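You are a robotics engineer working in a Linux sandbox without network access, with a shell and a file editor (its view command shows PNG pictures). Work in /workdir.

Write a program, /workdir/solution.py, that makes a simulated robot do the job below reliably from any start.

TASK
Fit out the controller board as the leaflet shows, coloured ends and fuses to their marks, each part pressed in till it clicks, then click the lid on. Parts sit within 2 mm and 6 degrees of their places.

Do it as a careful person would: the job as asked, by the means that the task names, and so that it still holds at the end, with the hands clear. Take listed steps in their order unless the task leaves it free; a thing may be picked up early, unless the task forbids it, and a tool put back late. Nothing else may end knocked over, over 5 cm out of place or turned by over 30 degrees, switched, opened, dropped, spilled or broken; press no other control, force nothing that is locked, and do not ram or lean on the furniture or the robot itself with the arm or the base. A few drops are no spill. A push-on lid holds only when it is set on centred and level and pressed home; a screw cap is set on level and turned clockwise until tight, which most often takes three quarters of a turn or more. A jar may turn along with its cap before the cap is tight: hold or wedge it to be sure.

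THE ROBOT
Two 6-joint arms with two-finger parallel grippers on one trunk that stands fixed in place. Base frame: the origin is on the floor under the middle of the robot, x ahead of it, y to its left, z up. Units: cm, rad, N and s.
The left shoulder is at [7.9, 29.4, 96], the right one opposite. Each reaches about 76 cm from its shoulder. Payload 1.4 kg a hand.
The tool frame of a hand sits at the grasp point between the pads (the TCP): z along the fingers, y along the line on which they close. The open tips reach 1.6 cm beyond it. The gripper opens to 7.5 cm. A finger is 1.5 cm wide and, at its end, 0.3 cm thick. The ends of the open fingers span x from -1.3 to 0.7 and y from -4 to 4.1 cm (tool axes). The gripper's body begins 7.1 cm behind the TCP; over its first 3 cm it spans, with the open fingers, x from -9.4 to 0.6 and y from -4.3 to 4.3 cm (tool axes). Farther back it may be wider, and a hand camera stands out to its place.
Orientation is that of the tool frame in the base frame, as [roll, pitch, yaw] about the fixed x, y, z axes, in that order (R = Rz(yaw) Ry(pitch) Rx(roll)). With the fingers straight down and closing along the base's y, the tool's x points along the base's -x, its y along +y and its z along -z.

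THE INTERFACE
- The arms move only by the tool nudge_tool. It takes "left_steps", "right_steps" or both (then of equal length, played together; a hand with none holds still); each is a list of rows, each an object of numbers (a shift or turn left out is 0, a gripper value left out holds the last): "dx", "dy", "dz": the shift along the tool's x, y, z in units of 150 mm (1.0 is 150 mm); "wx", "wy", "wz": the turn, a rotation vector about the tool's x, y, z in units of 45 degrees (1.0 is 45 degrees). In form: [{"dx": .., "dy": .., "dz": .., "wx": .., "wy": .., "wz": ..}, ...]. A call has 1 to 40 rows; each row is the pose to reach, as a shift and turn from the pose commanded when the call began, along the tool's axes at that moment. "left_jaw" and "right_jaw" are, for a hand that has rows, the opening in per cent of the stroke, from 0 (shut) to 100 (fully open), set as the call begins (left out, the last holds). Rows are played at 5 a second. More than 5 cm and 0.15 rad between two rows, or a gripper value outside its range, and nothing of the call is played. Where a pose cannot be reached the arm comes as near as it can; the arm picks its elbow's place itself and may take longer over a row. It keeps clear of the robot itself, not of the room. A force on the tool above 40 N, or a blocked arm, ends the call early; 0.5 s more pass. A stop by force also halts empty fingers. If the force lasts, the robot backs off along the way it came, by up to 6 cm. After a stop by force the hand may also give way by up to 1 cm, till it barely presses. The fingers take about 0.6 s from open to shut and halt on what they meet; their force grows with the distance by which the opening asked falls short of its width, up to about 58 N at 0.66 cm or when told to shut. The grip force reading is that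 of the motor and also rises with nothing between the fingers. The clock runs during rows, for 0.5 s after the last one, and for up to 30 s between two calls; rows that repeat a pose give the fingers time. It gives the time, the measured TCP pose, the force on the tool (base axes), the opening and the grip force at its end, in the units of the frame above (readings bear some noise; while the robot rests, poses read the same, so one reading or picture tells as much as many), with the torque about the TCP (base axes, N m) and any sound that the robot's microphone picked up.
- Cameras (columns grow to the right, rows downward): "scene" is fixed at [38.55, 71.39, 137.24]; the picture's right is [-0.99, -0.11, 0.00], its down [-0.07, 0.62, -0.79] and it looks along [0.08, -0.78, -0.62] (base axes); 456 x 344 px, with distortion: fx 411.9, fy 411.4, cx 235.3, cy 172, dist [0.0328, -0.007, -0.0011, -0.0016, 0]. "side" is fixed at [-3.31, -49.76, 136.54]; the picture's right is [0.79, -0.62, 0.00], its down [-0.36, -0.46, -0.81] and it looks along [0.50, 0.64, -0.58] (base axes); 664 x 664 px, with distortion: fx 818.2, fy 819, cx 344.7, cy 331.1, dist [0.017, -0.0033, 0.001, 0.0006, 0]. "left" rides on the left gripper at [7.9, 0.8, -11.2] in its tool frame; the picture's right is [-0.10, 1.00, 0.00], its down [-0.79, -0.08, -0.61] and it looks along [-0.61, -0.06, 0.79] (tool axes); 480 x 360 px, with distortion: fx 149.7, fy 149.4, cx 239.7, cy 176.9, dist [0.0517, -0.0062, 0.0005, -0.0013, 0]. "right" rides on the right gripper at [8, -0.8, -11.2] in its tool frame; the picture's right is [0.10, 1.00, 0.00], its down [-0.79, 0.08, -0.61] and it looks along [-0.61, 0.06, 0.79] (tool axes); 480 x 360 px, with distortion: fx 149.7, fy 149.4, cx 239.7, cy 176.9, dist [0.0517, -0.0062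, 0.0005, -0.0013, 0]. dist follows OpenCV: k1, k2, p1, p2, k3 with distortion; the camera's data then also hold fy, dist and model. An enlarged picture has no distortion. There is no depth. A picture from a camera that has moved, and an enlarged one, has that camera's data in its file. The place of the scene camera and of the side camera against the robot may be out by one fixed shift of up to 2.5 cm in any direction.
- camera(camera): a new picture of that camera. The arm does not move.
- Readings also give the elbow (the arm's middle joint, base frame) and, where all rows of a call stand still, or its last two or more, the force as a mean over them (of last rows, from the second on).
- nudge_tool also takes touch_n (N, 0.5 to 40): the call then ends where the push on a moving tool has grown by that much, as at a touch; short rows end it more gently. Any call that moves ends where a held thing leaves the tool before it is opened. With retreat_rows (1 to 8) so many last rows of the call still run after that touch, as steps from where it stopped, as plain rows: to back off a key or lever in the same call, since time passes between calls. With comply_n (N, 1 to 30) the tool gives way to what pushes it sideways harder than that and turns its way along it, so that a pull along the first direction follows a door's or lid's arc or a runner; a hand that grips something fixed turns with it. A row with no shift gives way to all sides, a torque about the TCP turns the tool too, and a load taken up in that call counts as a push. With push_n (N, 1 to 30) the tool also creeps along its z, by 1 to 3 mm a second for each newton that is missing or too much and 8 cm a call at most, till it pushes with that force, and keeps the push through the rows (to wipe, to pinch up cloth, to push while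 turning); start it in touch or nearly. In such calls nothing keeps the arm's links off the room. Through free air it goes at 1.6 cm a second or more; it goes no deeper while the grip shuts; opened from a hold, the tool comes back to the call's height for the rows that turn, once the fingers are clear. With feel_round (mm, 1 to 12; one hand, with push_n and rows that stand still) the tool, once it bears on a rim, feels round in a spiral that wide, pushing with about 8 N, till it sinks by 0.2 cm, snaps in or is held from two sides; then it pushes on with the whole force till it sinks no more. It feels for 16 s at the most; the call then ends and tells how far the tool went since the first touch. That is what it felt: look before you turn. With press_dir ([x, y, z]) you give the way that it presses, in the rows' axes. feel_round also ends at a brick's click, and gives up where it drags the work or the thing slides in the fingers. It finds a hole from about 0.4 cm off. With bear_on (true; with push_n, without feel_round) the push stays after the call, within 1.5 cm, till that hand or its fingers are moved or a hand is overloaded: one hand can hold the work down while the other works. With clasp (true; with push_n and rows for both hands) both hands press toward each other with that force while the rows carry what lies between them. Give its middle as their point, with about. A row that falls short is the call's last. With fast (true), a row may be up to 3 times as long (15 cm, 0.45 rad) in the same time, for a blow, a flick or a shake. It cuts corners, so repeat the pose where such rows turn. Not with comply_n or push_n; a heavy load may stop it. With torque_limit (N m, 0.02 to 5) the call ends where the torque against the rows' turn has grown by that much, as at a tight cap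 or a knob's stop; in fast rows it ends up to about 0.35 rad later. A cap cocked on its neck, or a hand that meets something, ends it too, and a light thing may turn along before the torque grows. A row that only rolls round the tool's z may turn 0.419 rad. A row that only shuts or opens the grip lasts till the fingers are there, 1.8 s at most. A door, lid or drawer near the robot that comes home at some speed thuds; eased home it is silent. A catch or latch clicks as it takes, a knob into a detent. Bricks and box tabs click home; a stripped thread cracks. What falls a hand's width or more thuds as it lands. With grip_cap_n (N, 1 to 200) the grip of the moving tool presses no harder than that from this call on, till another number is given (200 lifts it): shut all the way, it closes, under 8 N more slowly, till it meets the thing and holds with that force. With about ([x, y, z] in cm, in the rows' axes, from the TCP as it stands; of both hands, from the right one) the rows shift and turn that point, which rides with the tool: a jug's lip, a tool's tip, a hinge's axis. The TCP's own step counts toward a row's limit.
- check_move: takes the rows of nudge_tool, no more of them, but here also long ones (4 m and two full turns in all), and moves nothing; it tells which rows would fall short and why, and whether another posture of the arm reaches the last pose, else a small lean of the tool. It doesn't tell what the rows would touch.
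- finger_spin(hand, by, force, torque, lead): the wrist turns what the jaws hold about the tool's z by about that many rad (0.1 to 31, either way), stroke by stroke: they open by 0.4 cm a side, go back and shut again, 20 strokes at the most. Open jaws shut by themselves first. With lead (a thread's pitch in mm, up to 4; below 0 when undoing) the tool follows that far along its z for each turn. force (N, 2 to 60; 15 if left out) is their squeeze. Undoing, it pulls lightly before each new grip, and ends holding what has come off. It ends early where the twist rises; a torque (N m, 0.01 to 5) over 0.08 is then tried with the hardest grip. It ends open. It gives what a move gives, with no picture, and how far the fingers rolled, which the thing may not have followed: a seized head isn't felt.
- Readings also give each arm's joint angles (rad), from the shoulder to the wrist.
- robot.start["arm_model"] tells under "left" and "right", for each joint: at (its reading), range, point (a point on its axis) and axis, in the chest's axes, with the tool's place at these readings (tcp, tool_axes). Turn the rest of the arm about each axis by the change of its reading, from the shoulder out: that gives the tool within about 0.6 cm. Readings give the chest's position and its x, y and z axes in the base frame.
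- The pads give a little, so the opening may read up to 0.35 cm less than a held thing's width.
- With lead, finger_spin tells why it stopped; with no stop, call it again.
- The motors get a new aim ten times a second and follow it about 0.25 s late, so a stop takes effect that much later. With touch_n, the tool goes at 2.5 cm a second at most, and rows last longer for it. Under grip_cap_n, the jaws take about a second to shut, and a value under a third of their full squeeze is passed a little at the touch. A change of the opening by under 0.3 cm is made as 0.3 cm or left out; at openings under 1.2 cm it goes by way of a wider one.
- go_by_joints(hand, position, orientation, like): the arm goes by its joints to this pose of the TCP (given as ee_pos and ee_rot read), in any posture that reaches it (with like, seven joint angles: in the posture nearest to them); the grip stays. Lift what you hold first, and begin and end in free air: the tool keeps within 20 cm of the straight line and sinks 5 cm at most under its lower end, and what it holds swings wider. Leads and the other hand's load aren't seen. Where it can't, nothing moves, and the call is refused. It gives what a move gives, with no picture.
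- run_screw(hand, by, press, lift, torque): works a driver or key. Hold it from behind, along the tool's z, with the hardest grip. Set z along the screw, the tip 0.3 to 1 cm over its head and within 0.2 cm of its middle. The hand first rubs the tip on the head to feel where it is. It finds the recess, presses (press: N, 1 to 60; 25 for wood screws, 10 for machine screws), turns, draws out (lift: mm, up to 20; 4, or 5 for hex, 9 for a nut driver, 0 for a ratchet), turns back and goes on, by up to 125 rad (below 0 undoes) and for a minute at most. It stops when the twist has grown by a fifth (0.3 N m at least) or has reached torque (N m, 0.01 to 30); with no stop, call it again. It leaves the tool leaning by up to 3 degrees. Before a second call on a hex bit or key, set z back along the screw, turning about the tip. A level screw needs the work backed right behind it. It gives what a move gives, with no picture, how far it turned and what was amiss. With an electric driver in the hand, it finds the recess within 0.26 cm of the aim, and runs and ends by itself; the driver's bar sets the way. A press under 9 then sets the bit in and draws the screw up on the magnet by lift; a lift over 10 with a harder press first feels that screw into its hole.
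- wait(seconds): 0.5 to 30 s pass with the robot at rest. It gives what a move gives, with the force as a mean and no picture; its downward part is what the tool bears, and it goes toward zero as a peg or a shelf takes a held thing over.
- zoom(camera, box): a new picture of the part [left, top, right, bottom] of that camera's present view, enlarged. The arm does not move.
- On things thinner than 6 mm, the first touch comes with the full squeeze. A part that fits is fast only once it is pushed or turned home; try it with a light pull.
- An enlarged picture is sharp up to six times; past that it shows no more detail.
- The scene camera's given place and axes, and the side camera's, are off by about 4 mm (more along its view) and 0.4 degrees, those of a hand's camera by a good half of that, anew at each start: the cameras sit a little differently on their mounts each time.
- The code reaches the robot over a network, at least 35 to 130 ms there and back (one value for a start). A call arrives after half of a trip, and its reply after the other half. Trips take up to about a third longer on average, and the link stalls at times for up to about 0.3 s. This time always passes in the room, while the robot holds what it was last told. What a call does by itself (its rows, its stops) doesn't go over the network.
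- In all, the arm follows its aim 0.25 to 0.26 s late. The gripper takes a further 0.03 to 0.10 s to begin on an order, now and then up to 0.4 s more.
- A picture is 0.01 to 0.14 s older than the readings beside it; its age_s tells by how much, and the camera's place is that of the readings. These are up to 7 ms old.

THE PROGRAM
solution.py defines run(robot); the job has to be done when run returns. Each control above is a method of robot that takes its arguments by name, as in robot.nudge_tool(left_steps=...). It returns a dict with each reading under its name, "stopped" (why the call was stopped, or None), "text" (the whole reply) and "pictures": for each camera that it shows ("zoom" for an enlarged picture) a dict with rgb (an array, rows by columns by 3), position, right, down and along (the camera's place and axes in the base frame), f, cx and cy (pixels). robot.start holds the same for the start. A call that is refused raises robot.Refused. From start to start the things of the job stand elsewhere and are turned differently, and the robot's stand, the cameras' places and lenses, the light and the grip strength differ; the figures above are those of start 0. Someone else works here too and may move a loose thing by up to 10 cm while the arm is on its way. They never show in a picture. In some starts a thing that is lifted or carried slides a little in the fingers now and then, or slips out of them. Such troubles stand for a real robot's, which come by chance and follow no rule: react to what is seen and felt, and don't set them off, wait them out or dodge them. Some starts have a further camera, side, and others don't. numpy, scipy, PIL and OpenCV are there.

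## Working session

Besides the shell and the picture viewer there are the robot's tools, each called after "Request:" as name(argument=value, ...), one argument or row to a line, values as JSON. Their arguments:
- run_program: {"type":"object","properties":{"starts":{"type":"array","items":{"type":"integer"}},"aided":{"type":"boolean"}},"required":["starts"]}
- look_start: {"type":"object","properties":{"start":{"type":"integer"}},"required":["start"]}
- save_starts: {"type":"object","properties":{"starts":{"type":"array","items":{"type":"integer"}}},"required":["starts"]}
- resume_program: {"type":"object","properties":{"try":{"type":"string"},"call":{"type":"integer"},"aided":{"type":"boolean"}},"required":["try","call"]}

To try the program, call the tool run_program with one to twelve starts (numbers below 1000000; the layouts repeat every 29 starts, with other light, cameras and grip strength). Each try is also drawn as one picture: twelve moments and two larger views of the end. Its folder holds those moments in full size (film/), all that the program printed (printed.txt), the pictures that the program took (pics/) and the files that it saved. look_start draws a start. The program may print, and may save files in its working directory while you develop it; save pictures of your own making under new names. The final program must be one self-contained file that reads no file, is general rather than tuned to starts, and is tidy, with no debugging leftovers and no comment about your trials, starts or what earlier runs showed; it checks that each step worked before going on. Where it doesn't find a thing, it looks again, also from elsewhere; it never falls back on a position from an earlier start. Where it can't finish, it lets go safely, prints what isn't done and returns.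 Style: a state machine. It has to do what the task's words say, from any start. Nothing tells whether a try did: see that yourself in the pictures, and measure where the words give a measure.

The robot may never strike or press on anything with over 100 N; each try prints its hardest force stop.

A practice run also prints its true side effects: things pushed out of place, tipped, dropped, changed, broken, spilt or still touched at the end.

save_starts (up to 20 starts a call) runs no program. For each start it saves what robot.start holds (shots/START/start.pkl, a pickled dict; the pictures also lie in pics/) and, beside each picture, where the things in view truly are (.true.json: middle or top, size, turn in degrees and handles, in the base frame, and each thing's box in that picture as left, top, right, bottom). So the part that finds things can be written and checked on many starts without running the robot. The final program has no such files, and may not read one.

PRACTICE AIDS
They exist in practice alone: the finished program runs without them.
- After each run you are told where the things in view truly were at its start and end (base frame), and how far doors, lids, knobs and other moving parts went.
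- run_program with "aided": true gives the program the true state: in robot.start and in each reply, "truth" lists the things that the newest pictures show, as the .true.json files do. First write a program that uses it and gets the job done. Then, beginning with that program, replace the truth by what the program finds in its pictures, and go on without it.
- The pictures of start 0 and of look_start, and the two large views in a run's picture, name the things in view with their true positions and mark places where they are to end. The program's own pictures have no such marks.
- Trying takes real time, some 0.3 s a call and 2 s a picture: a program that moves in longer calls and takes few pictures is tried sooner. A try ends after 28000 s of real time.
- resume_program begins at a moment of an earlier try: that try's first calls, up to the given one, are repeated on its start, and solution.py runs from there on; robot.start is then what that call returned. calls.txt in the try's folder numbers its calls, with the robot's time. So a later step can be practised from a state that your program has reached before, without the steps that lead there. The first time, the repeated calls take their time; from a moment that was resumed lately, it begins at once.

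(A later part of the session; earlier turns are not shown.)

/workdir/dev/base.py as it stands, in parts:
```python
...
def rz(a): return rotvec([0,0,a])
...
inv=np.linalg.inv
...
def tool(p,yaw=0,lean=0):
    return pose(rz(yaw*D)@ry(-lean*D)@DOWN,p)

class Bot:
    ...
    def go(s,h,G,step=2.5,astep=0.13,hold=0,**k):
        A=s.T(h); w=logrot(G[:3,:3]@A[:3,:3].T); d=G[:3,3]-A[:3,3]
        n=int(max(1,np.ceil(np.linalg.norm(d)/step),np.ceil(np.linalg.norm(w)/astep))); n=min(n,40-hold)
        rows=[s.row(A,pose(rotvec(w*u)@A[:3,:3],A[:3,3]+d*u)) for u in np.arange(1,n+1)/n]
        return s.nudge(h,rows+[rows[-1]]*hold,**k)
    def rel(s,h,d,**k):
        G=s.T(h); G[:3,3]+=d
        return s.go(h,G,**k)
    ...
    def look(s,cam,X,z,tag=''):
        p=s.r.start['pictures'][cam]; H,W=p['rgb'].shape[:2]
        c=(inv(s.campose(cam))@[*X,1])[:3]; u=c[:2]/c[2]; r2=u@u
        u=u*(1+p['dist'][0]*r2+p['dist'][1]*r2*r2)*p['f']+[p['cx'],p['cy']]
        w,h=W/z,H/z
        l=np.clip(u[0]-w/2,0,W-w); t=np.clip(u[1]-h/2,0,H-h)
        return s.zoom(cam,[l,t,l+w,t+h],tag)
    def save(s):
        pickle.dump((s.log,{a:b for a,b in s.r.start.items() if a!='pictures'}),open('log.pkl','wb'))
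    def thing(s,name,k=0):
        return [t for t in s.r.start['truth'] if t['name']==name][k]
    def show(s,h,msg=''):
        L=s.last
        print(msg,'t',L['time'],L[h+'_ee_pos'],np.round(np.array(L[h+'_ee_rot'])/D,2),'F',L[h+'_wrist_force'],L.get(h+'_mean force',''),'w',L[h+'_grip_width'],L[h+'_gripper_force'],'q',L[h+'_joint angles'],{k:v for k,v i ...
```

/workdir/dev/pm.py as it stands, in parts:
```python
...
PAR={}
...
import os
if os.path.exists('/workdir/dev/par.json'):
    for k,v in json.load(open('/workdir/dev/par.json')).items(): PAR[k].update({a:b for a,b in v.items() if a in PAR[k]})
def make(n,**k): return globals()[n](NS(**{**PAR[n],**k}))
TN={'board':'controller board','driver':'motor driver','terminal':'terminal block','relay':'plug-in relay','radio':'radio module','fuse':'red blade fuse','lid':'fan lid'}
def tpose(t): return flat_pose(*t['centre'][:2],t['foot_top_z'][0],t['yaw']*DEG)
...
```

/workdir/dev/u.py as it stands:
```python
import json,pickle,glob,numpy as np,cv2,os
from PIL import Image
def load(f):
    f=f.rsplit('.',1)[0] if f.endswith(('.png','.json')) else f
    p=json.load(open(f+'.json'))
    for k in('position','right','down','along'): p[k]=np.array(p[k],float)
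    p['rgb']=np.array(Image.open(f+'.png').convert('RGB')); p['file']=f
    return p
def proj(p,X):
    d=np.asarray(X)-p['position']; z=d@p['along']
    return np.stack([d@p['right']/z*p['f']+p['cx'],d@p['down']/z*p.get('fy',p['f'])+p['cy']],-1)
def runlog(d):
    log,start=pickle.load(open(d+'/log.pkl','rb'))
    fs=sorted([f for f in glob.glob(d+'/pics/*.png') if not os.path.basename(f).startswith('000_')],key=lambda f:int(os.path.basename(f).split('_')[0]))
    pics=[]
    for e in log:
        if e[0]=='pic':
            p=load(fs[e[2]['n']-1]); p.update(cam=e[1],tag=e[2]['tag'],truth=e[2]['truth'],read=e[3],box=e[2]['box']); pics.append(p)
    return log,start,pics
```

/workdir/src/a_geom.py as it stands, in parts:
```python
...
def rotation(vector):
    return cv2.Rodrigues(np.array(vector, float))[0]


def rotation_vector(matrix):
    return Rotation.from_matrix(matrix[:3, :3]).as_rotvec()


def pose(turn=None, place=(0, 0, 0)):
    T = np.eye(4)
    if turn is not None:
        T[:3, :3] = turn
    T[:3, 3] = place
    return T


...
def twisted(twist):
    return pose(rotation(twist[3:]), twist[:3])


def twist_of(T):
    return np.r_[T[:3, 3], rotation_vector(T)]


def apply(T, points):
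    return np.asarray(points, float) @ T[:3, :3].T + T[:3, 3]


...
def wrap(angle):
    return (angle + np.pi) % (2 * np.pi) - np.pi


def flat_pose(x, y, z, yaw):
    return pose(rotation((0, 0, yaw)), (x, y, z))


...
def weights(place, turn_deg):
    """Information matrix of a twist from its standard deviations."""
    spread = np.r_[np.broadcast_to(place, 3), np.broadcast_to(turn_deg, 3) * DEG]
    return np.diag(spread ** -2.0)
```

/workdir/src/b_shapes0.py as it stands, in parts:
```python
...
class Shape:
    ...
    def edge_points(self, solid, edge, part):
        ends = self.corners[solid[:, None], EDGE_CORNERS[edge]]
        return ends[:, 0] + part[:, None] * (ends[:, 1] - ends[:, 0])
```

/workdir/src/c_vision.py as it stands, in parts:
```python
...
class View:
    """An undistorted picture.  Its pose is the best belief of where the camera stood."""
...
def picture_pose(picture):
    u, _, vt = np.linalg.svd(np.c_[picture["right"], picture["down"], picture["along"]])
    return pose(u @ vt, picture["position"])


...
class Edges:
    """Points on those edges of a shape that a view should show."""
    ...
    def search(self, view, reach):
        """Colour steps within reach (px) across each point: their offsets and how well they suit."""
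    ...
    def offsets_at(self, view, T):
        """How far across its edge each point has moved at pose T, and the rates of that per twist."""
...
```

View /workdir/v/a.png

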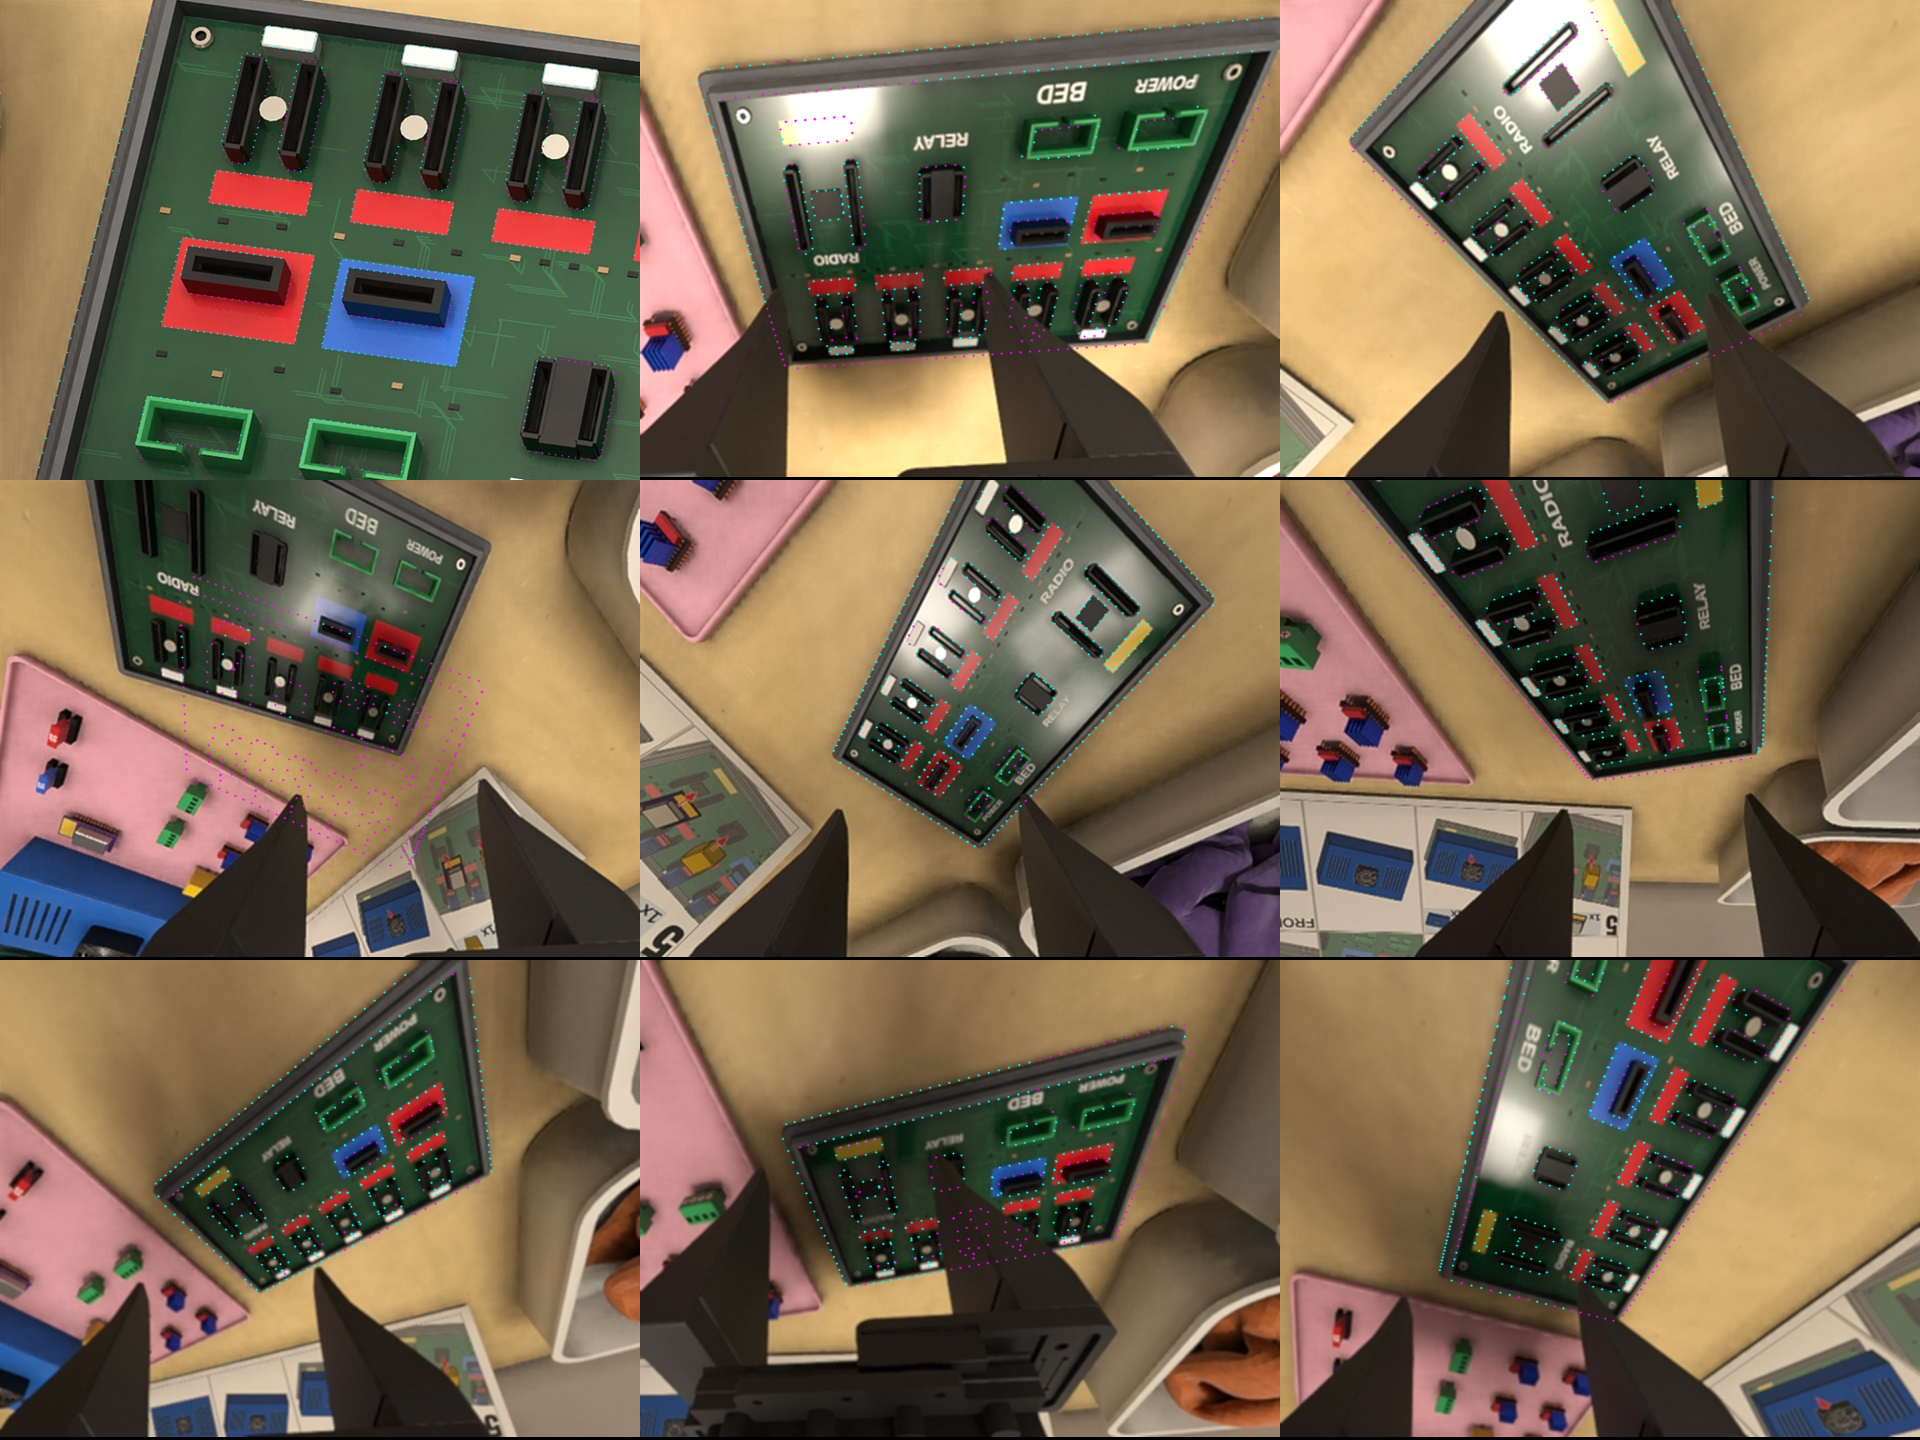

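```bash
cd /workdir; cat > dev/ba.py <<'E'
from pm import *
np.set_printoptions(precision=3,suppress=True,linewidth=150)
def bundle(name,views,Ts,fixed,bands=(3,2,1.5,1,1,.8),others=None,sig=0.3,priors=None):
    keys=[k for k in PAR[name] if k not in fixed]; n=len(keys)
    for band in bands:
        S=make(name); dS=[make(name,**{k:PAR[name][k]+1e-4}) for k in keys]
        H=np.eye(n)/sig**2; g=np.zeros(n); back=[]; rs=[]
        for i,v in enumerate(views):
            T=Ts[i]; e=Edges(v,S,T,others[i] if others else (),3); o,m=e.search(v,int(3*band)+2)
            pull=m*np.exp(-.5*(o/band)**2); tot=pull.sum(1); gap=(pull*o).sum(1)/(tot+1e-9); w=tot/(tot+.15)
            _,J=e.offsets_at(v,T)
            K=np.stack([((d.edge_points(e.solid,e.edge,e.part)-e.points)*J[:,:3]).sum(1)/1e-4 for d in dS],1)
            P=weights(1,3)
            A=J.T@(J*w[:,None])+P; Bm=J.T@(K*w[:,None]); a=J.T@(w*gap)
            H+=K.T@(K*w[:,None])-Bm.T@np.linalg.solve(A,Bm); g+=K.T@(w*gap)-Bm.T@np.linalg.solve(A,a); back.append((A,Bm,a)); rs.append((np.sqrt((w*gap**2).sum()/w.sum()),(w>.4).mean()))
        dp=np.linalg.solve(H,g)
        for k,d in zip(keys,dp): PAR[name][k]+=d
        for i,(A,Bm,a) in enumerate(back): Ts[i]=Ts[i]@twisted(np.linalg.solve(A,a-Bm@dp))
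    sd=np.sqrt(np.diag(inv(H)))
    print(name,len(views),np.mean(rs,0),' '.join(f'{k}={PAR[name][k]:.3f}'+('?' if s>.02 else '') for k,s in zip(keys,sd)))
    J=json.load(open('dev/par.json')) if os.path.exists('dev/par.json') else {}
    J[name]=PAR[name]; json.dump(J,open('dev/par.json','w'))
E
cat > v/t.py <<'E'
import sys,time; sys.path.insert(0,'dev')
from ba import *
out=pickle.load(open('dev/fits_board.pkl','rb'))
for f,T,s,d in out:
    if s<.5:
        log,start,pics=runlog('runs/'+d); p=[p for p in pics if p['file']==f][0]; r=p['read']
        TT=pose(Rotation.from_euler('xyz',r['left_ee_rot']).as_matrix(),r['left_ee_pos'])
        print(f,round(s,2),p['box'],p['age_s'],r['left_joint angles'],apply(inv(TT),p['position']),p['f'],p['cx'],p['cy'],[(t['centre'],t['yaw']) for t in p['truth'] if t['name']==TN['board']])
out=[o for o in out if o[2]>.55]
views=[View(load(o[0])) for o in out]; Ts=[o[1] for o in out]
bundle('board',views,Ts,['pitch','pcb','tg'])
E
python3 v/t.py
```

```text
runs/005_start26/pics/009_zoom 0.05 [np.float64(54.83245174981994), np.float64(6.876913541065932), np.float64(354.83245174981994), np.float64(231.87691354106593)] 0.028 [0.442, 1.112, 0.0, 0.6, 1.518, 1.593, -0.358] [  8.15    0.609 -11.13 ] 247.9 290.5 267.7 [([41.6, 11.0, 75.0], -161.0)]
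runs/005_start26/pics/072_zoom 0.33 [np.float64(60.551984424380606), np.float64(0.0), np.float64(360.55198442438063), np.float64(225.0)] 0.014 [0.564, 0.66, 0.0, 1.382, 0.958, 1.19, -1.15] [  7.99    0.79  -11.235] 248.6 281.7 278.9 [([41.6, 11.0, 75.0], -161.0)]
runs/005_start26/pics/089_zoom 0.32 [np.float64(92.1741449449421), np.float64(0.0), np.float64(392.1741449449421), np.float64(225.0)] 0.026 [0.419, 1.119, 0.0, 0.792, 1.161, 1.585, 0.333] [  8.088   0.668 -11.3  ] 248.3 235.7 278.9 [([41.6, 11.0, 75.0], -161.0)]
runs/005_start3/pics/021_zoom 0.27 [np.float64(176.75346497309272), np.float64(0.0), np.float64(476.7534649730927), np.float64(225.0)] 0.022 [0.55, 1.138, 0.0, 0.445, 1.389, 2.046, 1.319] [  8.067   0.913 -11.27 ] 249.9 108.0 279.1 [([45.7, 10.8, 75.0], -87.0)]
runs/005_start6/pics/034_zoom 0.38 [np.float64(87.46000498866044), np.float64(28.178960818081293), np.float64(387.46000498866044), np.float64(253.1789608180813)] 0.096 [0.553, 0.473, 0.0, 1.89, 0.571, 2.037, 1.169] [  7.876   0.632 -11.114] 245.5 243.1 234.9 [([45.6, 15.8, 75.0], -90.0)]
board 142 [0.347 0.869] fl=0.706 W=19.737 Dp=13.749 ww=18.411 wd=12.467 wt=0.128 wh=1.530 ry=1.993 rw=2.213 rd=0.827 f1=-6.401 f2=-2.800 fmy=-0.383 fmw=3.021 fmd=2.180 yx=5.992 yy=-4.811 yw=2.613 yd=0.817 dy=3.776 dr=0.636 drw=0.426 drl=2.273 drh=0.775 fy=-0.201 fw=2.141 fd=0.771 fh=0.801 ty=-4.013 tw=2.333 td=1.145 tt=0.112 th=0.985 rx=1.395 rly=-2.211 rlw=1.608 rld=1.925 rlh=0.780 ay=-2.017 ar=1.135 al=3.322 ah=0.741 cy=5.548 cw=1.205 cd=0.521 ch=0.585
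```

```bash
cd /workdir; cat > v/t2.py <<'E'
import sys,time; sys.path.insert(0,'dev')
from ba import *
np.set_printoptions(precision=2,suppress=True,linewidth=200)
out=pickle.load(open('dev/fits_board.pkl','rb')); F={o[0]:o for o in out}
S=make('board'); U=np.array([1,1,1,DEG,DEG,DEG]); data={}
for d in ['004_start12','005_start26','005_start3','005_start6']:
    log,start,pics=runlog('runs/'+d); B=tpose([t for t in start['truth'] if t['name']==TN['board']][0])
    rd=lambda r:pose(Rotation.from_euler('xyz',r['left_ee_rot']).as_matrix(),r['left_ee_pos'])
    M=inv(rd(start))@picture_pose(load('runs/'+d+'/pics/000_left')); data[d]=(start,M,B,[])
    for n,p in enumerate(pics):
        if p['cam']!='left' or p['file'] not in F or F[p['file']][2]<.55: continue
        v=View(p); f=fit(v,S,F[p['file']][1],weights(3,8),bands=(3,1.5,1))
        C=B@inv(f.T); Tr=rd(p['read']); Tc=v.pose@inv(M); Tt=C@inv(M)
        data[d][3].append((p['read'],v.pose,f.T,f.information,p['age_s']))
        if d=='005_start26': print(n,round(f.share,2),'pic-read',twist_of(inv(Tr)@Tc)/U,'true-pic',Tt[:3,3]-Tc[:3,3],rotation_vector(Tt@inv(Tc))/DEG,np.array(p['read']['left_joint angles'])[[0,1,3,4,5,6]])
pickle.dump(data,open('dev/armdata.pkl','wb'))
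E
python3 v/t2.py
```

```text
0 0.91 pic-read [-0.12 -0.12  0.03  0.08 -0.2   0.66] true-pic [-0.34 -1.65  0.53] [-3.61 -6.21  0.14] [ 0.47  0.38  1.85  0.76  1.28 -1.11]
2 0.93 pic-read [-0.26 -0.08 -0.01  0.03 -0.8  -0.56] true-pic [-1.39 -0.43 -1.28] [-2.64 -4.24 -0.33] [0.49 0.46 1.65 0.68 1.69 0.26]
3 0.78 pic-read [-0.02  0.1  -0.02 -0.17  0.14 -0.76] true-pic [-0.03 -0.86  0.17] [-2.96 -6.65 -0.61] [0.47 0.99 1.   1.1  1.64 1.33]
4 0.93 pic-read [-0.05 -0.03 -0.01  0.12 -0.21  0.57] true-pic [ 0.05 -1.8   0.5 ] [-4.37 -5.83  0.  ] [0.61 0.36 1.89 0.63 1.59 0.13]
5 0.85 pic-read [-0.01 -0.23 -0.    0.31  0.22  0.6 ] true-pic [-0.78 -2.06 -0.1 ] [-4.68 -5.41  0.14] [ 0.65  0.8   1.14  1.18  1.58 -1.12]
6 0.92 pic-read [-0.1  -0.09  0.04  0.35 -0.18 -0.96] true-pic [ 0.01 -0.26 -0.28] [-2.22 -7.14 -0.36] [0.28 0.8  1.18 1.22 1.49 1.28]
7 0.73 pic-read [ 0.04  0.1  -0.04 -0.14  0.06  0.37] true-pic [-0.11 -1.12 -0.46] [-3.55 -6.43 -0.18] [0.52 0.99 0.86 1.33 1.49 0.99]
8 0.92 pic-read [-0.12 -0.1  -0.01 -0.03 -0.68  0.12] true-pic [ 0.11 -1.08  0.85] [-3.44 -5.96 -0.26] [0.48 0.39 1.94 0.44 1.84 0.58]
9 0.91 pic-read [ 0.01  0.22 -0.05 -0.47  0.1  -0.64] true-pic [ 0.2  -1.11  0.6 ] [-3.77 -5.93 -0.32] [0.56 0.43 1.77 0.79 1.93 1.27]
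10 0.93 pic-read [ 0.06 -0.16 -0.01  0.18  0.15  0.67] true-pic [-0.27 -2.06 -0.29] [-5.07 -5.29  0.1 ] [ 0.7   0.85  1.24  1.03  1.58 -0.21]
11 0.9 pic-read [ 0.19 -0.08 -0.02  0.12  0.5  -0.3 ] true-pic [-0.19 -1.44 -0.9 ] [-4.65 -7.13 -0.09] [ 0.5   0.9   1.02  1.35  1.58 -0.14]
12 0.79 pic-read [-0.07 -0.15  0.03  0.14 -0.09  0.45] true-pic [-0.52 -1.7  -0.17] [-3.43 -6.18 -0.18] [ 0.42  0.89  1.19  1.06  1.5  -1.21]
13 0.92 pic-read [ 0.02 -0.07  0.02 -0.11 -0.08 -0.87] true-pic [ 0.16 -1.64  0.3 ] [-4.21 -6.11 -0.5 ] [0.56 0.5  1.77 0.67 1.59 0.14]
14 0.91 pic-read [-0.24 -0.09 -0.01  0.03 -0.68 -0.4 ] true-pic [-0.06 -1.56  1.1 ] [-3.82 -5.88 -0.7 ] [0.55 0.48 1.84 0.4  1.73 0.34]
15 0.9 pic-read [ 0.04 -0.22  0.02  0.25  0.23  0.59] true-pic [-0.85 -2.12 -0.51] [-5.66 -5.42  0.27] [ 0.71  0.56  1.6   1.03  1.71 -0.96]
16 0.92 pic-read [-0.26 -0.07  0.06 -0.09 -0.71 -0.33] true-pic [-0.31 -1.86  0.62] [-3.92 -6.04 -0.52] [ 0.53  0.32  1.96  0.62  1.36 -0.68]
17 0.75 pic-read [-0.07  0.01 -0.01  0.   -0.02 -0.76] true-pic [-0.03 -0.91 -0.14] [-2.92 -6.71 -0.57] [0.45 0.82 1.2  1.12 1.45 1.25]
19 0.92 pic-read [ 0.01 -0.12  0.01 -0.    0.11 -0.41] true-pic [-0.4  -2.1  -0.63] [-5.29 -5.18 -0.18] [ 0.72  0.8   1.28  1.14  1.57 -0.24]
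20 0.88 pic-read [-0.13 -0.08  0.02  0.09 -0.21 -0.43] true-pic [-0.13 -1.31 -0.25] [-3.82 -6.2  -0.53] [0.53 1.02 0.89 1.22 1.59 0.68]
21 0.88 pic-read [-0.21  0.01  0.07  0.   -0.55 -0.48] true-pic [ 0.18 -0.98  0.53] [-3.06 -5.93 -0.45] [0.44 0.64 1.48 0.86 1.94 1.11]
22 0.94 pic-read [ 0.03 -0.12 -0.05  0.32  0.02  0.73] true-pic [-0.16 -1.92 -0.03] [-5.08 -5.86  0.06] [ 0.64  0.52  1.65  0.85  1.58 -0.16]
24 0.88 pic-read [-0.02 -0.09  0.01 -0.01 -0.08  0.62] true-pic [-0.84 -1.97 -0.66] [-4.47 -5.34  0.12] [ 0.65  0.99  1.04  1.2   1.65 -0.93]
25 0.85 pic-read [-0.08  0.07 -0.03  0.   -0.17 -0.32] true-pic [ 0.1  -1.23  0.55] [-3.91 -5.77 -0.22] [0.62 0.58 1.66 0.72 1.95 1.13]
26 0.92 pic-read [ 0.01 -0.05 -0.02  0.14  0.12  0.39] true-pic [ 0.28 -1.38  0.33] [-3.62 -6.48 -0.33] [0.48 0.6  1.62 0.74 1.67 0.51]
27 0.9 pic-read [-0.07  0.   -0.04  0.08 -0.03 -0.09] true-pic [ 0.24 -1.42  0.31] [-3.64 -6.42 -0.43] [0.48 0.61 1.6  0.75 1.67 0.5 ]
28 0.9 pic-read [-0.03 -0.04 -0.01  0.01 -0.1   0.04] true-pic [ 0.27 -1.37  0.32] [-3.59 -6.39 -0.38] [0.47 0.62 1.59 0.76 1.67 0.49]
29 0.9 pic-read [-0.02  0.08 -0.02  0.08  0.1   0.07] true-pic [ 0.28 -1.4   0.3 ] [-3.51 -6.42 -0.41] [0.46 0.65 1.53 0.78 1.66 0.48]
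30 0.89 pic-read [-0.    0.    0.02  0.08  0.02  0.  ] true-pic [ 0.31 -1.35  0.27] [-3.5  -6.35 -0.34] [0.46 0.65 1.54 0.78 1.66 0.48]
31 0.9 pic-read [ 0.    0.01  0.01  0.04 -0.03 -0.04] true-pic [ 0.39 -1.2   0.2 ] [-3.46 -6.31 -0.15] [0.47 0.65 1.55 0.78 1.66 0.48]
32 0.91 pic-read [-0.03 -0.04 -0.    0.09 -0.09 -0.05] true-pic [ 0.36 -1.18  0.14] [-3.58 -6.31 -0.18] [0.48 0.62 1.61 0.77 1.66 0.48]
33 0.91 pic-read [-0.01  0.   -0.02  0.03 -0.05  0.02] true-pic [ 0.3  -1.31  0.17] [-3.55 -6.33 -0.38] [0.47 0.61 1.62 0.76 1.66 0.48]
34 0.92 pic-read [-0.03 -0.02 -0.01  0.04 -0.08 -0.05] true-pic [ 0.28 -1.38  0.16] [-3.5  -6.39 -0.43] [0.47 0.61 1.62 0.76 1.66 0.48]
35 0.9 pic-read [-0.03 -0.01  0.03  0.15 -0.06  0.07] true-pic [ 0.32 -1.32  0.18] [-3.31 -6.47 -0.41] [0.45 0.59 1.65 0.75 1.66 0.47]
36 0.9 pic-read [-0.01 -0.02 -0.    0.04 -0.01  0.04] true-pic [ 0.37 -1.18  0.2 ] [-3.36 -6.5  -0.19] [0.45 0.59 1.65 0.75 1.66 0.47]
37 0.91 pic-read [-0.03 -0.01 -0.    0.07 -0.13  0.03] true-pic [ 0.4  -1.17  0.25] [-3.41 -6.51 -0.12] [0.45 0.59 1.64 0.75 1.66 0.47]
38 0.92 pic-read [ 0.02 -0.01 -0.01  0.    0.06 -0.11] true-pic [ 0.38 -1.22  0.29] [-3.65 -6.4  -0.21] [0.48 0.6  1.61 0.75 1.66 0.48]
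39 0.91 pic-read [-0.01  0.02 -0.01  0.05  0.   -0.01] true-pic [ 0.33 -1.27  0.27] [-3.65 -6.39 -0.25] [0.48 0.6  1.61 0.76 1.66 0.48]
40 0.89 pic-read [-0.01 -0.   -0.04  0.    0.05 -0.04] true-pic [ 0.35 -1.24  0.21] [-3.63 -6.36 -0.23] [0.48 0.6  1.61 0.77 1.66 0.48]
41 0.91 pic-read [ 0.09  0.02 -0.06 -0.07  0.14 -0.01] true-pic [ 0.34 -1.27  0.19] [-3.55 -6.34 -0.24] [0.48 0.59 1.58 0.8  1.66 0.48]
42 0.9 pic-read [-0.01 -0.   -0.02  0.06 -0.06 -0.04] true-pic [ 0.35 -1.25  0.2 ] [-3.51 -6.34 -0.21] [0.48 0.59 1.58 0.8  1.66 0.48]
43 0.9 pic-read [-0.01  0.01 -0.02  0.09  0.01  0.04] true-pic [ 0.33 -1.28  0.23] [-3.56 -6.4  -0.27] [0.48 0.59 1.59 0.8  1.66 0.48]
44 0.9 pic-read [-0.08 -0.06  0.04  0.16 -0.26 -0.02] true-pic [ 0.35 -1.24  0.27] [-3.65 -6.4  -0.25] [0.48 0.61 1.61 0.78 1.66 0.48]
```

```bash
cd /workdir; cat > src/d_kin.py <<'E'
# ----------------------------------------------------------------------------- kinematics

TURNING = [0, 1, 3, 4, 5, 6]


class Chain:
    """The six turning joints of an arm: base, shoulder, elbow, wrist pitch, wrist yaw, roll."""

    def __init__(self, start, side):
        model = start["arm_model"][side]
        chest = pose(np.array(start["chest axes"]).T, start["chest position"])
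        self.at = np.array(model["at"])[TURNING]
        self.range = np.array(model["range"])[TURNING]
        self.points = apply(chest, np.array(model["point"])[TURNING])
        axes = np.array(model["axis"])[TURNING] @ chest[:3, :3].T
        self.axes = axes / norm(axes, axis=1)[:, None]
        u, _, vt = np.linalg.svd(np.array(model["tool_axes"]).T)
        self.tool = chest @ pose(u @ vt, model["tcp"])
        self.base = self.points[0]
        along = np.linalg.lstsq(np.c_[self.axes[4], -self.axes[5]], self.points[5] - self.points[4], rcond=None)[0]
        wrist = self.points[5] + along[1] * self.axes[5]
        self.wrist = apply(inv(self.tool), wrist)
        ahead = np.cross(self.axes[1], (0, 0, 1))
        self.heading = np.arctan2(ahead[1], ahead[0])
        joints = (np.array([*self.points[1:4], wrist]) - self.base) @ (ahead + (0, 0, 1j))
        self.shoulder, self.links = joints[0], np.diff(joints)
        self.yaw_axis = self.axes[4] @ (ahead + (0, 0, 1j))

    def forward(self, q):
        """The tool's pose, and per joint the twist of the tool (its own axes) for a unit turn."""
        T, lines = np.eye(4), []
        for point, axis, angle in zip(self.points, self.axes, q - self.at):
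            lines.append((apply(T, point), T[:3, :3] @ axis))
            turn = rotation(axis * angle)
            T = T @ pose(turn, point - turn @ point)
        T = T @ self.tool
        points, axes = np.array(lines).transpose(1, 0, 2)
        return T, np.c_[np.cross(axes, T[:3, 3] - points) @ T[:3, :3], axes @ T[:3, :3]].T

    def inverse(self, T):
        """Joint angles (elbow up) for poses of the tool, and the reach (cm) left to spare."""
        R = T[..., :3, :3]
        wrist = R @ self.wrist + T[..., :3, 3] - self.base
        heading = np.arctan2(wrist[..., 1], wrist[..., 0])
        zero = np.zeros_like(heading)
        ahead = np.stack([np.cos(heading), np.sin(heading), zero], -1)
        side = np.stack([-np.sin(heading), np.cos(heading), zero], -1)
        pointing = (R[..., 2] * ahead).sum(-1) + 1j * R[..., 2, 2]
        pitch = np.angle(1j * pointing / self.yaw_axis)
        goal = (norm(wrist[..., :2], axis=-1) + 1j * wrist[..., 2]
                - self.links[2] * np.exp(1j * pitch) - self.shoulder)
        upper, fore, far = abs(self.links[0]), abs(self.links[1]), abs(goal)
        rise = np.arccos(np.clip((upper ** 2 + far ** 2 - fore ** 2) / (2 * upper * far), -1, 1))
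        elbow = upper * np.exp(1j * (np.angle(goal) + rise))
        first, second = np.angle(elbow / self.links[0]), np.angle((goal - elbow) / self.links[1])
        now, then = (side[..., None] * R).sum(-2), self.axes[1] @ self.tool[:3, :3]
        yaw = np.arcsin(np.clip(now[..., 2], -1, 1)) - np.arcsin(then[2])
        roll = np.arctan2(now[..., 0], now[..., 1]) - np.arctan2(then[0], then[1])
        yaw_sense = np.sign(np.cross(self.axes[4], self.tool[:3, 2]) @ self.axes[1])
        change = np.stack([wrap(heading - self.heading) * np.sign(self.axes[0, 2]), -first,
                           wrap(first - second), wrap(second - pitch), yaw * yaw_sense,
                           roll * np.sign(self.axes[5] @ self.tool[:3, 2])], -1)
        return self.at + change, upper + fore - far

    def slack(self, T):
        """Room that poses leave to the arm's limits, in cm of reach or tenths of a rad."""
        q, spare = self.inverse(T)
        return np.minimum(spare, 10 * np.minimum(q - self.range[:, 0], self.range[:, 1] - q).min(-1))


E
cat > v/t3.py <<'E'
import sys,time; sys.path.insert(0,'dev')
from ba import *
exec(open('src/d_kin.py').read())
from scipy.optimize import least_squares
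np.set_printoptions(precision=2,suppress=True,linewidth=200)
U=np.array([1,1,1,DEG,DEG,DEG])
data=pickle.load(open('dev/armdata.pkl','rb'))
rd=lambda r,h='left':pose(Rotation.from_euler('xyz',r[h+'_ee_rot']).as_matrix(),r[h+'_ee_pos'])
for d,(start,M,B,rows) in data.items():
    log,_,_=runlog('runs/'+d)
    for h in('right','left'):
        ch=Chain(start,h); R=[e[3] for e in log if e[0]=='move' and e[1]==h]
        Q=np.array([r[h+'_joint angles'] for r in R])[:,TURNING]; TT=np.array([rd(r,h) for r in R])
        print(h,'fk',np.abs([twist_of(inv(ch.forward(q)[0])@T)/U for q,T in zip(Q,TT)]).max(0),'ik',np.abs(ch.inverse(TT)[0]-Q).max(0)/DEG)
    Tc=np.array([r[1]@inv(M) for r in rows]); Q=ch.inverse(Tc)[0]; FK=[ch.forward(q) for q in Q]
    sg=np.sign(np.diff(Q,axis=0,prepend=Q[:1]))
    n=min(len(Q),24)
    for mode in (0,1,2,3):
        def res(x,raw=False):
            o=[]
            for i in range(n):
                T0,J=FK[i]; g=T0[:3,:3].T@[0,0,-1]; tau=J.T@np.r_[g,np.cross([-4.4,0,-14],g)]/40
                dq=x[:6]*DEG+(tau*x[15:21]*DEG if mode&1 else 0)+(sg[i]*x[21:27]*DEG if mode&2 else 0)
                T=Tc[i]@inv(T0)@ch.forward(Q[i]+dq)[0]
                Bt=B@flat_pose(x[12],x[13],0,x[14]*DEG)
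                o.append(twist_of(inv(T)@Bt@inv(rows[i][2])@inv(M@twisted(x[6:12]*U)))/U)
            o=np.array(o)
            if raw: return o
            return np.r_[(o/[.05,.05,.05,.1,.1,.1]).ravel(),x[:6]/3,x[6:9]/.25,x[9:12]/.25,x[12:14]/.04,x[14]/.3,x[15:21]/5,x[21:]/.5]
        x=least_squares(res,np.zeros(27)).x
        print(d,mode,'rms',res(x,True).std(0),'off',x[:6],'cam',x[6:12],'grav',x[15:21] if mode&1 else '','bl',x[21:] if mode&2 else '')
E
python3 v/t3.py
cat > dev/e3.py <<'E'
def run(robot):
    b=Bot(robot); t0=time.time()
    B=b.thing('controller board'); c=np.array(B['centre']); R=rz(B['yaw']*D)
    b.go('right',tool([25,-40,97])); b.go('left',tool([30,20,92]))
    def w():
        b.last=robot.wait(seconds=.5); b.show('left','  wait')
    for G in (tool(c+[0,0,8],-40,10),tool(c+[-3,-3,6],30,5)):
        b.go('left',G); b.show('left','go')
        for i in range(3): b.look('left',c,2,'board')
        for i in range(4): w(); b.look('left',c,2,'board')
    for d in ([.3,0,0],[0,.3,0],[0,0,-.3],[0,0,0],[0,0,0],[0,0,0]):
        b.rel('left',d); b.show('left',str(d)); b.look('left',c,2,'board')
        for i in range(2): w(); b.look('left',c,2,'board')
    b.save(); print(time.time()-t0)
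E
cat dev/base.py dev/e3.py > solution.py
```

```text
right fk [0.08 0.09 0.05 0.18 0.18 0.09] ik [  0.12  34.19  23.65 172.99   0.12   0.11]
left fk [0.08 0.06 0.05 0.12 0.18 0.15] ik [0.11 0.12 0.22 0.14 0.15 0.14]
004_start12 0 rms [0.07 0.06 0.07 0.16 0.36 0.23] off [ 0.23 -1.24  1.93 -1.7   0.67  0.04] cam [-0.25 -0.23 -0.31 -0.25 -0.23 -0.11] grav  bl 
004_start12 1 rms [0.06 0.06 0.04 0.17 0.17 0.21] off [ 0.27 -2.5   2.41 -0.84  0.7   0.37] cam [-0.22 -0.51  0.05 -0.28 -0.24 -0.13] grav [ 0.    0.86 -1.63  8.15  4.74  0.07] bl 
004_start12 2 rms [0.07 0.05 0.07 0.17 0.24 0.12] off [ 0.25 -1.37  1.76 -1.34  0.73  0.31] cam [-0.24 -0.31 -0.15 -0.33 -0.28 -0.16] grav  bl [-0.03 -0.04  0.04 -0.2  -0.04 -0.21]
004_start12 3 rms [0.05 0.05 0.04 0.17 0.15 0.11] off [ 0.29 -2.12  2.38 -0.85  0.7   0.48] cam [-0.21 -0.49  0.04 -0.32 -0.23 -0.13] grav [ 0.    0.52 -1.56  6.62  2.24  0.06] bl [-0.04 -0.    0.   -0.1  -0.04 -0.2 ]
right fk [0.06 0.09 0.06 0.14 0.1  0.14] ik [  0.1   37.28  44.61 187.24   0.11   0.16]
left fk [0.07 0.07 0.07 0.14 0.12 0.15] ik [0.1  0.17 0.4  0.21 0.14 0.16]
005_start26 0 rms [0.52 0.3  0.25 0.25 0.57 0.28] off [ 1.66 -3.04  4.48 -8.25 -0.31 -0.09] cam [ 0.02 -0.01  0.62 -0.39  0.03 -0.01] grav  bl 
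005_start26 1 rms [0.35 0.28 0.22 0.42 0.37 0.27] off [ 1.66 -8.4  -8.66 -7.2  -0.11 -0.25] cam [-0.07 -0.52  1.29 -0.48 -0.22 -0.16] grav [ 0.    3.66 22.13 -0.56 20.91  0.03] bl 
005_start26 2 rms [0.4  0.33 0.28 0.25 0.46 0.2 ] off [ 1.71 -3.64  4.72 -7.81 -0.31  0.17] cam [ 0.05 -0.21  0.82 -0.45  0.07  0.04] grav  bl [ 0.03  0.01 -0.55 -0.59 -0.09 -0.25]
005_start26 3 rms [0.3  0.28 0.22 0.39 0.4  0.21] off [ 1.69 -7.74 -6.43 -7.36 -0.17 -0.09] cam [-0.04 -0.45  1.2  -0.47 -0.11 -0.09] grav [-0.    2.99 19.06 -4.59 18.14  0.03] bl [ 0.02 -0.07 -0.39 -0.42 -0.03 -0.22]
right fk [0.08 0.08 0.06 0.12 0.18 0.14] ik [  0.07  43.9   58.83 195.05   0.14   0.14]
left fk [0.07 0.05 0.07 0.11 0.13 0.12] ik [0.09 0.39 0.87 0.46 0.11 0.1 ]
005_start3 0 rms [0.09 0.06 0.08 0.21 0.33 0.22] off [ 0.94 -1.    1.73 -2.03  2.52 -0.99] cam [-0.07 -0.21  0.06 -0.15 -0.17 -0.12] grav  bl 
005_start3 1 rms [0.09 0.07 0.07 0.21 0.29 0.2 ] off [ 0.94 -1.99  2.9  -1.66  2.48 -0.97] cam [-0.08 -0.42  0.28 -0.29 -0.14 -0.09] grav [-0.    0.62 -2.08  5.4  12.93 -0.03] bl 
005_start3 2 rms [0.09 0.05 0.06 0.19 0.31 0.11] off [ 0.95 -0.83  1.56 -2.03  2.49 -1.07] cam [-0.07 -0.17  0.03 -0.18 -0.16 -0.11] grav  bl [-0.08 -0.07 -0.04 -0.09 -0.05 -0.17]
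005_start3 3 rms [0.08 0.06 0.06 0.17 0.27 0.1 ] off [ 0.95 -2.69  2.44 -1.71  2.45 -1.06] cam [-0.07 -0.37  0.25 -0.3  -0.12 -0.08] grav [-0.    1.34 -1.43  4.57 12.16  0.01] bl [-0.07 -0.1  -0.02 -0.06 -0.03 -0.17]
right fk [0.09 0.07 0.08 0.13 0.15 0.12] ik [  0.11  44.6   60.47 195.87   0.12   0.11]
left fk [0.05 0.07 0.1  0.13 0.16 0.14] ik [0.1  0.16 0.19 0.21 0.13 0.16]
005_start6 0 rms [0.32 0.48 0.28 0.99 0.35 0.91] off [ 1.28 -3.78  4.61 -5.88  1.3   2.28] cam [ 0.13 -0.43 -0.19 -0.23  0.17 -0.23] grav  bl 
005_start6 1 rms [0.29 0.45 0.28 1.   0.32 0.88] off [ 1.26 -3.96  7.12 -5.51  1.34  2.03] cam [ 0.1  -0.49 -0.07 -0.66  0.01 -0.32] grav [-0.    0.03 -3.72 -1.85 33.5   0.15] bl 
005_start6 2 rms [0.32 0.45 0.28 0.82 0.3  0.68] off [ 1.29 -3.63  4.31 -5.53  1.25  2.17] cam [ 0.15 -0.45 -0.07 -0.66  0.18 -0.19] grav  bl [-0.04 -0.01  0.05 -0.46 -0.49 -0.6 ]
005_start6 3 rms [0.28 0.41 0.3  0.83 0.36 0.64] off [ 1.28 -3.36  4.43 -5.54  1.27  1.89] cam [ 0.14 -0.34 -0.09 -0.89  0.02 -0.27] grav [ 0.   -0.38  0.68 -7.01 30.1   0.08] bl [-0.07 -0.02 -0.01 -0.55 -0.31 -0.59]
```

Request:
run_program(
  starts=[26],
  aided=true,
)

```text
start 26: the program ran to its end; ended at 40 s after 62 calls; force stops 0; side effects: none; picture: runs/006_start26/film.png
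truly, at the start (base frame, cm): controller board middle [41.6, 11.0, 75.0], turned -161.0 degrees; motor driver middle [51.5, -5.7, 75.6], turned -93.0 degrees; motor driver middle [51.3, -10.7, 75.6], turned -93.0 degrees; motor driver middle [51.0, -15.7, 75.6], turned -93.0 degrees; motor driver middle [46.7, -5.5, 75.6], turned -93.0 degrees; motor driver middle [46.5, -10.5, 75.6], turned -93.0 degrees; red blade fuse middle [32.5, -4.8, 75.4], turned -93.0 degrees; blue blade fuse middle [32.3, -9.8, 75.4], turned -93.0 degrees; terminal block middle [41.4, -5.2, 75.4], turned -93.0 degrees; terminal block middle [41.2, -10.2, 75.4], turned -93.0 degrees; plug-in relay middle [45.5, -15.4, 75.8], turned -93.0 degrees; radio module middle [35.4, -14.9, 75.3], turned -93.0 degrees; fan lid middle [40.9, -26.2, 77.5], turned -3.0 degrees; antistatic tray middle [41.4, -17.9, 74.6], turned -93.0 degrees; purple t-shirt middle [35.8, 35.9, 77.9], its own corners (two of the hem, then the upper outer ends) [[39.0, 40.0, 74.5], [36.5, 35.1, 74.5], [24.6, 34.8, 74.5], [31.9, 38.4, 74.5]], the middle of its top edge [33.4, 36.7, 81.3], 16% lying open; laundry basket middle [35.8, 37.0, 77.5], turned -90.0 degrees
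truly, at the end (base frame, cm): controller board middle [41.6, 11.0, 75.0], turned -161.0 degrees; motor driver middle [51.5, -5.7, 75.6], turned -93.0 degrees; motor driver middle [51.3, -10.7, 75.6], turned -93.0 degrees; motor driver middle [51.0, -15.7, 75.6], turned -93.0 degrees; motor driver middle [46.7, -5.5, 75.6], turned -93.0 degrees; motor driver middle [46.5, -10.5, 75.6], turned -93.0 degrees; red blade fuse middle [32.5, -4.8, 75.4], turned -93.0 degrees; blue blade fuse middle [32.3, -9.8, 75.4], turned -93.0 degrees; terminal block middle [41.4, -5.2, 75.4], turned -93.0 degrees; terminal block middle [41.2, -10.2, 75.4], turned -93.0 degrees; plug-in relay middle [45.5, -15.4, 75.8], turned -93.0 degrees; radio module middle [35.4, -14.9, 75.3], turned -93.0 degrees; fan lid middle [40.9, -26.2, 77.5], turned -3.0 degrees; antistatic tray middle [41.4, -17.9, 74.6], turned -93.0 degrees; folded teal t-shirt middle [39.1, -48.5, 77.1], turned -89.0 degrees; folded teal t-shirt middle [40.0, -49.2, 75.0], turned -91.0 degrees
 [-4.52, 2.66, 1.0] w 7.5 0.1 q [0.524, 0.658, 0.0, 1.62, 0.808, 1.639, 1.033] {}
[0, 0.3, 0] t 23.6 [39.1, 8.02, 81.15] [-179.39    4.87 -150.52] F [0.3, -0.5, 1.9]  w 7.5 0.1 q [0.52, 0.658, 0.0, 1.623, 0.808, 1.639, 1.033] {}
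  wait t 24.9 [39.1, 8.03, 81.15] [-179.39    4.87 -150.52] F [-0.1, -0.8, 2.0] [0.25, -0.61, 1.0] w 7.5 0.0 q [0.52, 0.658, 0.0, 1.623, 0.808, 1.639, 1.033] {}
  wait t 26.1 [39.1, 8.04, 81.14] [-179.39    4.87 -150.52] F [0.7, -0.6, 0.8] [0.12, -0.39, 0.94] w 7.5 0.1 q [0.52, 0.658, 0.0, 1.623, 0.808, 1.639, 1.033] {}
[0, 0, -0.3] t 27.1 [38.93, 8.14, 80.95] [-179.74    4.7  -150.52] F [-0.6, -0.5, 1.2]  w 7.5 0.1 q [0.518, 0.66, 0.0, 1.628, 0.808, 1.639, 1.033] {}
  wait t 28.3 [38.93, 8.12, 80.93] [-179.74    4.7  -150.52] F [-1.8, 1.3, 2.9] [-0.99, 0.08, 2.04] w 7.5 0.1 q [0.52, 0.66, 0.0, 1.628, 0.808, 1.639, 1.033] {}
  wait t 29.6 [38.92, 8.13, 80.92] [-179.79    4.7  -150.52] F [-2.0, 1.1, 1.0] [-1.68, 0.47, 2.04] w 7.5 0.1 q [0.52, 0.661, 0.0, 1.628, 0.808, 1.639, 1.033] {}
[0, 0, 0] t 30.6 [38.92, 8.13, 80.91] [-179.79    4.7  -150.52] F [-2.1, 0.2, 1.8] [-1.62, 0.4, 1.85] w 7.5 0.0 q [0.52, 0.661, 0.0, 1.628, 0.808, 1.639, 1.033] {}
  wait t 31.8 [38.92, 8.13, 80.9] [-179.79    4.7  -150.52] F [-1.7, 0.9, 2.0] [-1.82, 0.83, 1.99] w 7.5 0.0 q [0.52, 0.661, 0.0, 1.628, 0.808, 1.639, 1.033] {}
  wait t 33.1 [38.92, 8.13, 80.9] [-179.79    4.58 -150.52] F [-1.8, 1.8, 2.0] [-1.77, 0.93, 1.29] w 7.5 0.0 q [0.52, 0.661, 0.0, 1.628, 0.808, 1.639, 1.033] {}
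[0, 0, 0] t 34.1 [38.91, 8.13, 80.87] [-179.79    4.58 -150.52] F [-1.5, 0.6, 0.8] [-1.63, 0.79, 1.28] w 7.5 0.0 q [0.52, 0.661, 0.0, 1.628, 0.806, 1.639, 1.033] {}
  wait t 35.3 [38.9, 8.13, 80.87] [-179.79    4.58 -150.52] F [-0.9, 0.2, 0.5] [-1.28, 0.51, 1.65] w 7.5 0.1 q [0.52, 0.661, 0.0, 1.628, 0.806, 1.639, 1.033] {}
  wait t 36.5 [38.9, 8.13, 80.86] [-179.79    4.58 -150.52] F [-1.3, 1.6, 1.4] [-1.65, 0.93, 1.23] w 7.5 0.0 q [0.52, 0.661, 0.0, 1.628, 0.806, 1.639, 1.033] {}
[0, 0, 0] t 37.5 [38.9, 8.13, 80.86] [-179.79    4.58 -150.52] F [-0.9, 1.0, 1.3] [-1.69, 0.54, 1.8] w 7.5 0.0 q [0.52, 0.661, 0.0, 1.628, 0.806, 1.639, 1.033] {}
  wait t 38.7 [38.9, 8.13, 80.85] [-179.79    4.58 -150.52] F [-0.5, 0.7, 1.2] [-1.56, 0.72, 1.51] w 7.5 0.0 q [0.52, 0.661, 0.0, 1.628, 0.806, 1.639, 1.033] {}
  wait t 40.0 [38.9, 8.13, 80.85] [-179.79    4.58 -150.52] F [-1.0, 0.1, 0.8] [-1.33, 0.66, 1.22] w 7.5 0.0 q [0.52, 0.661, 0.0, 1.628, 0.806, 1.639, 1.033] {}
32.60022974014282
```

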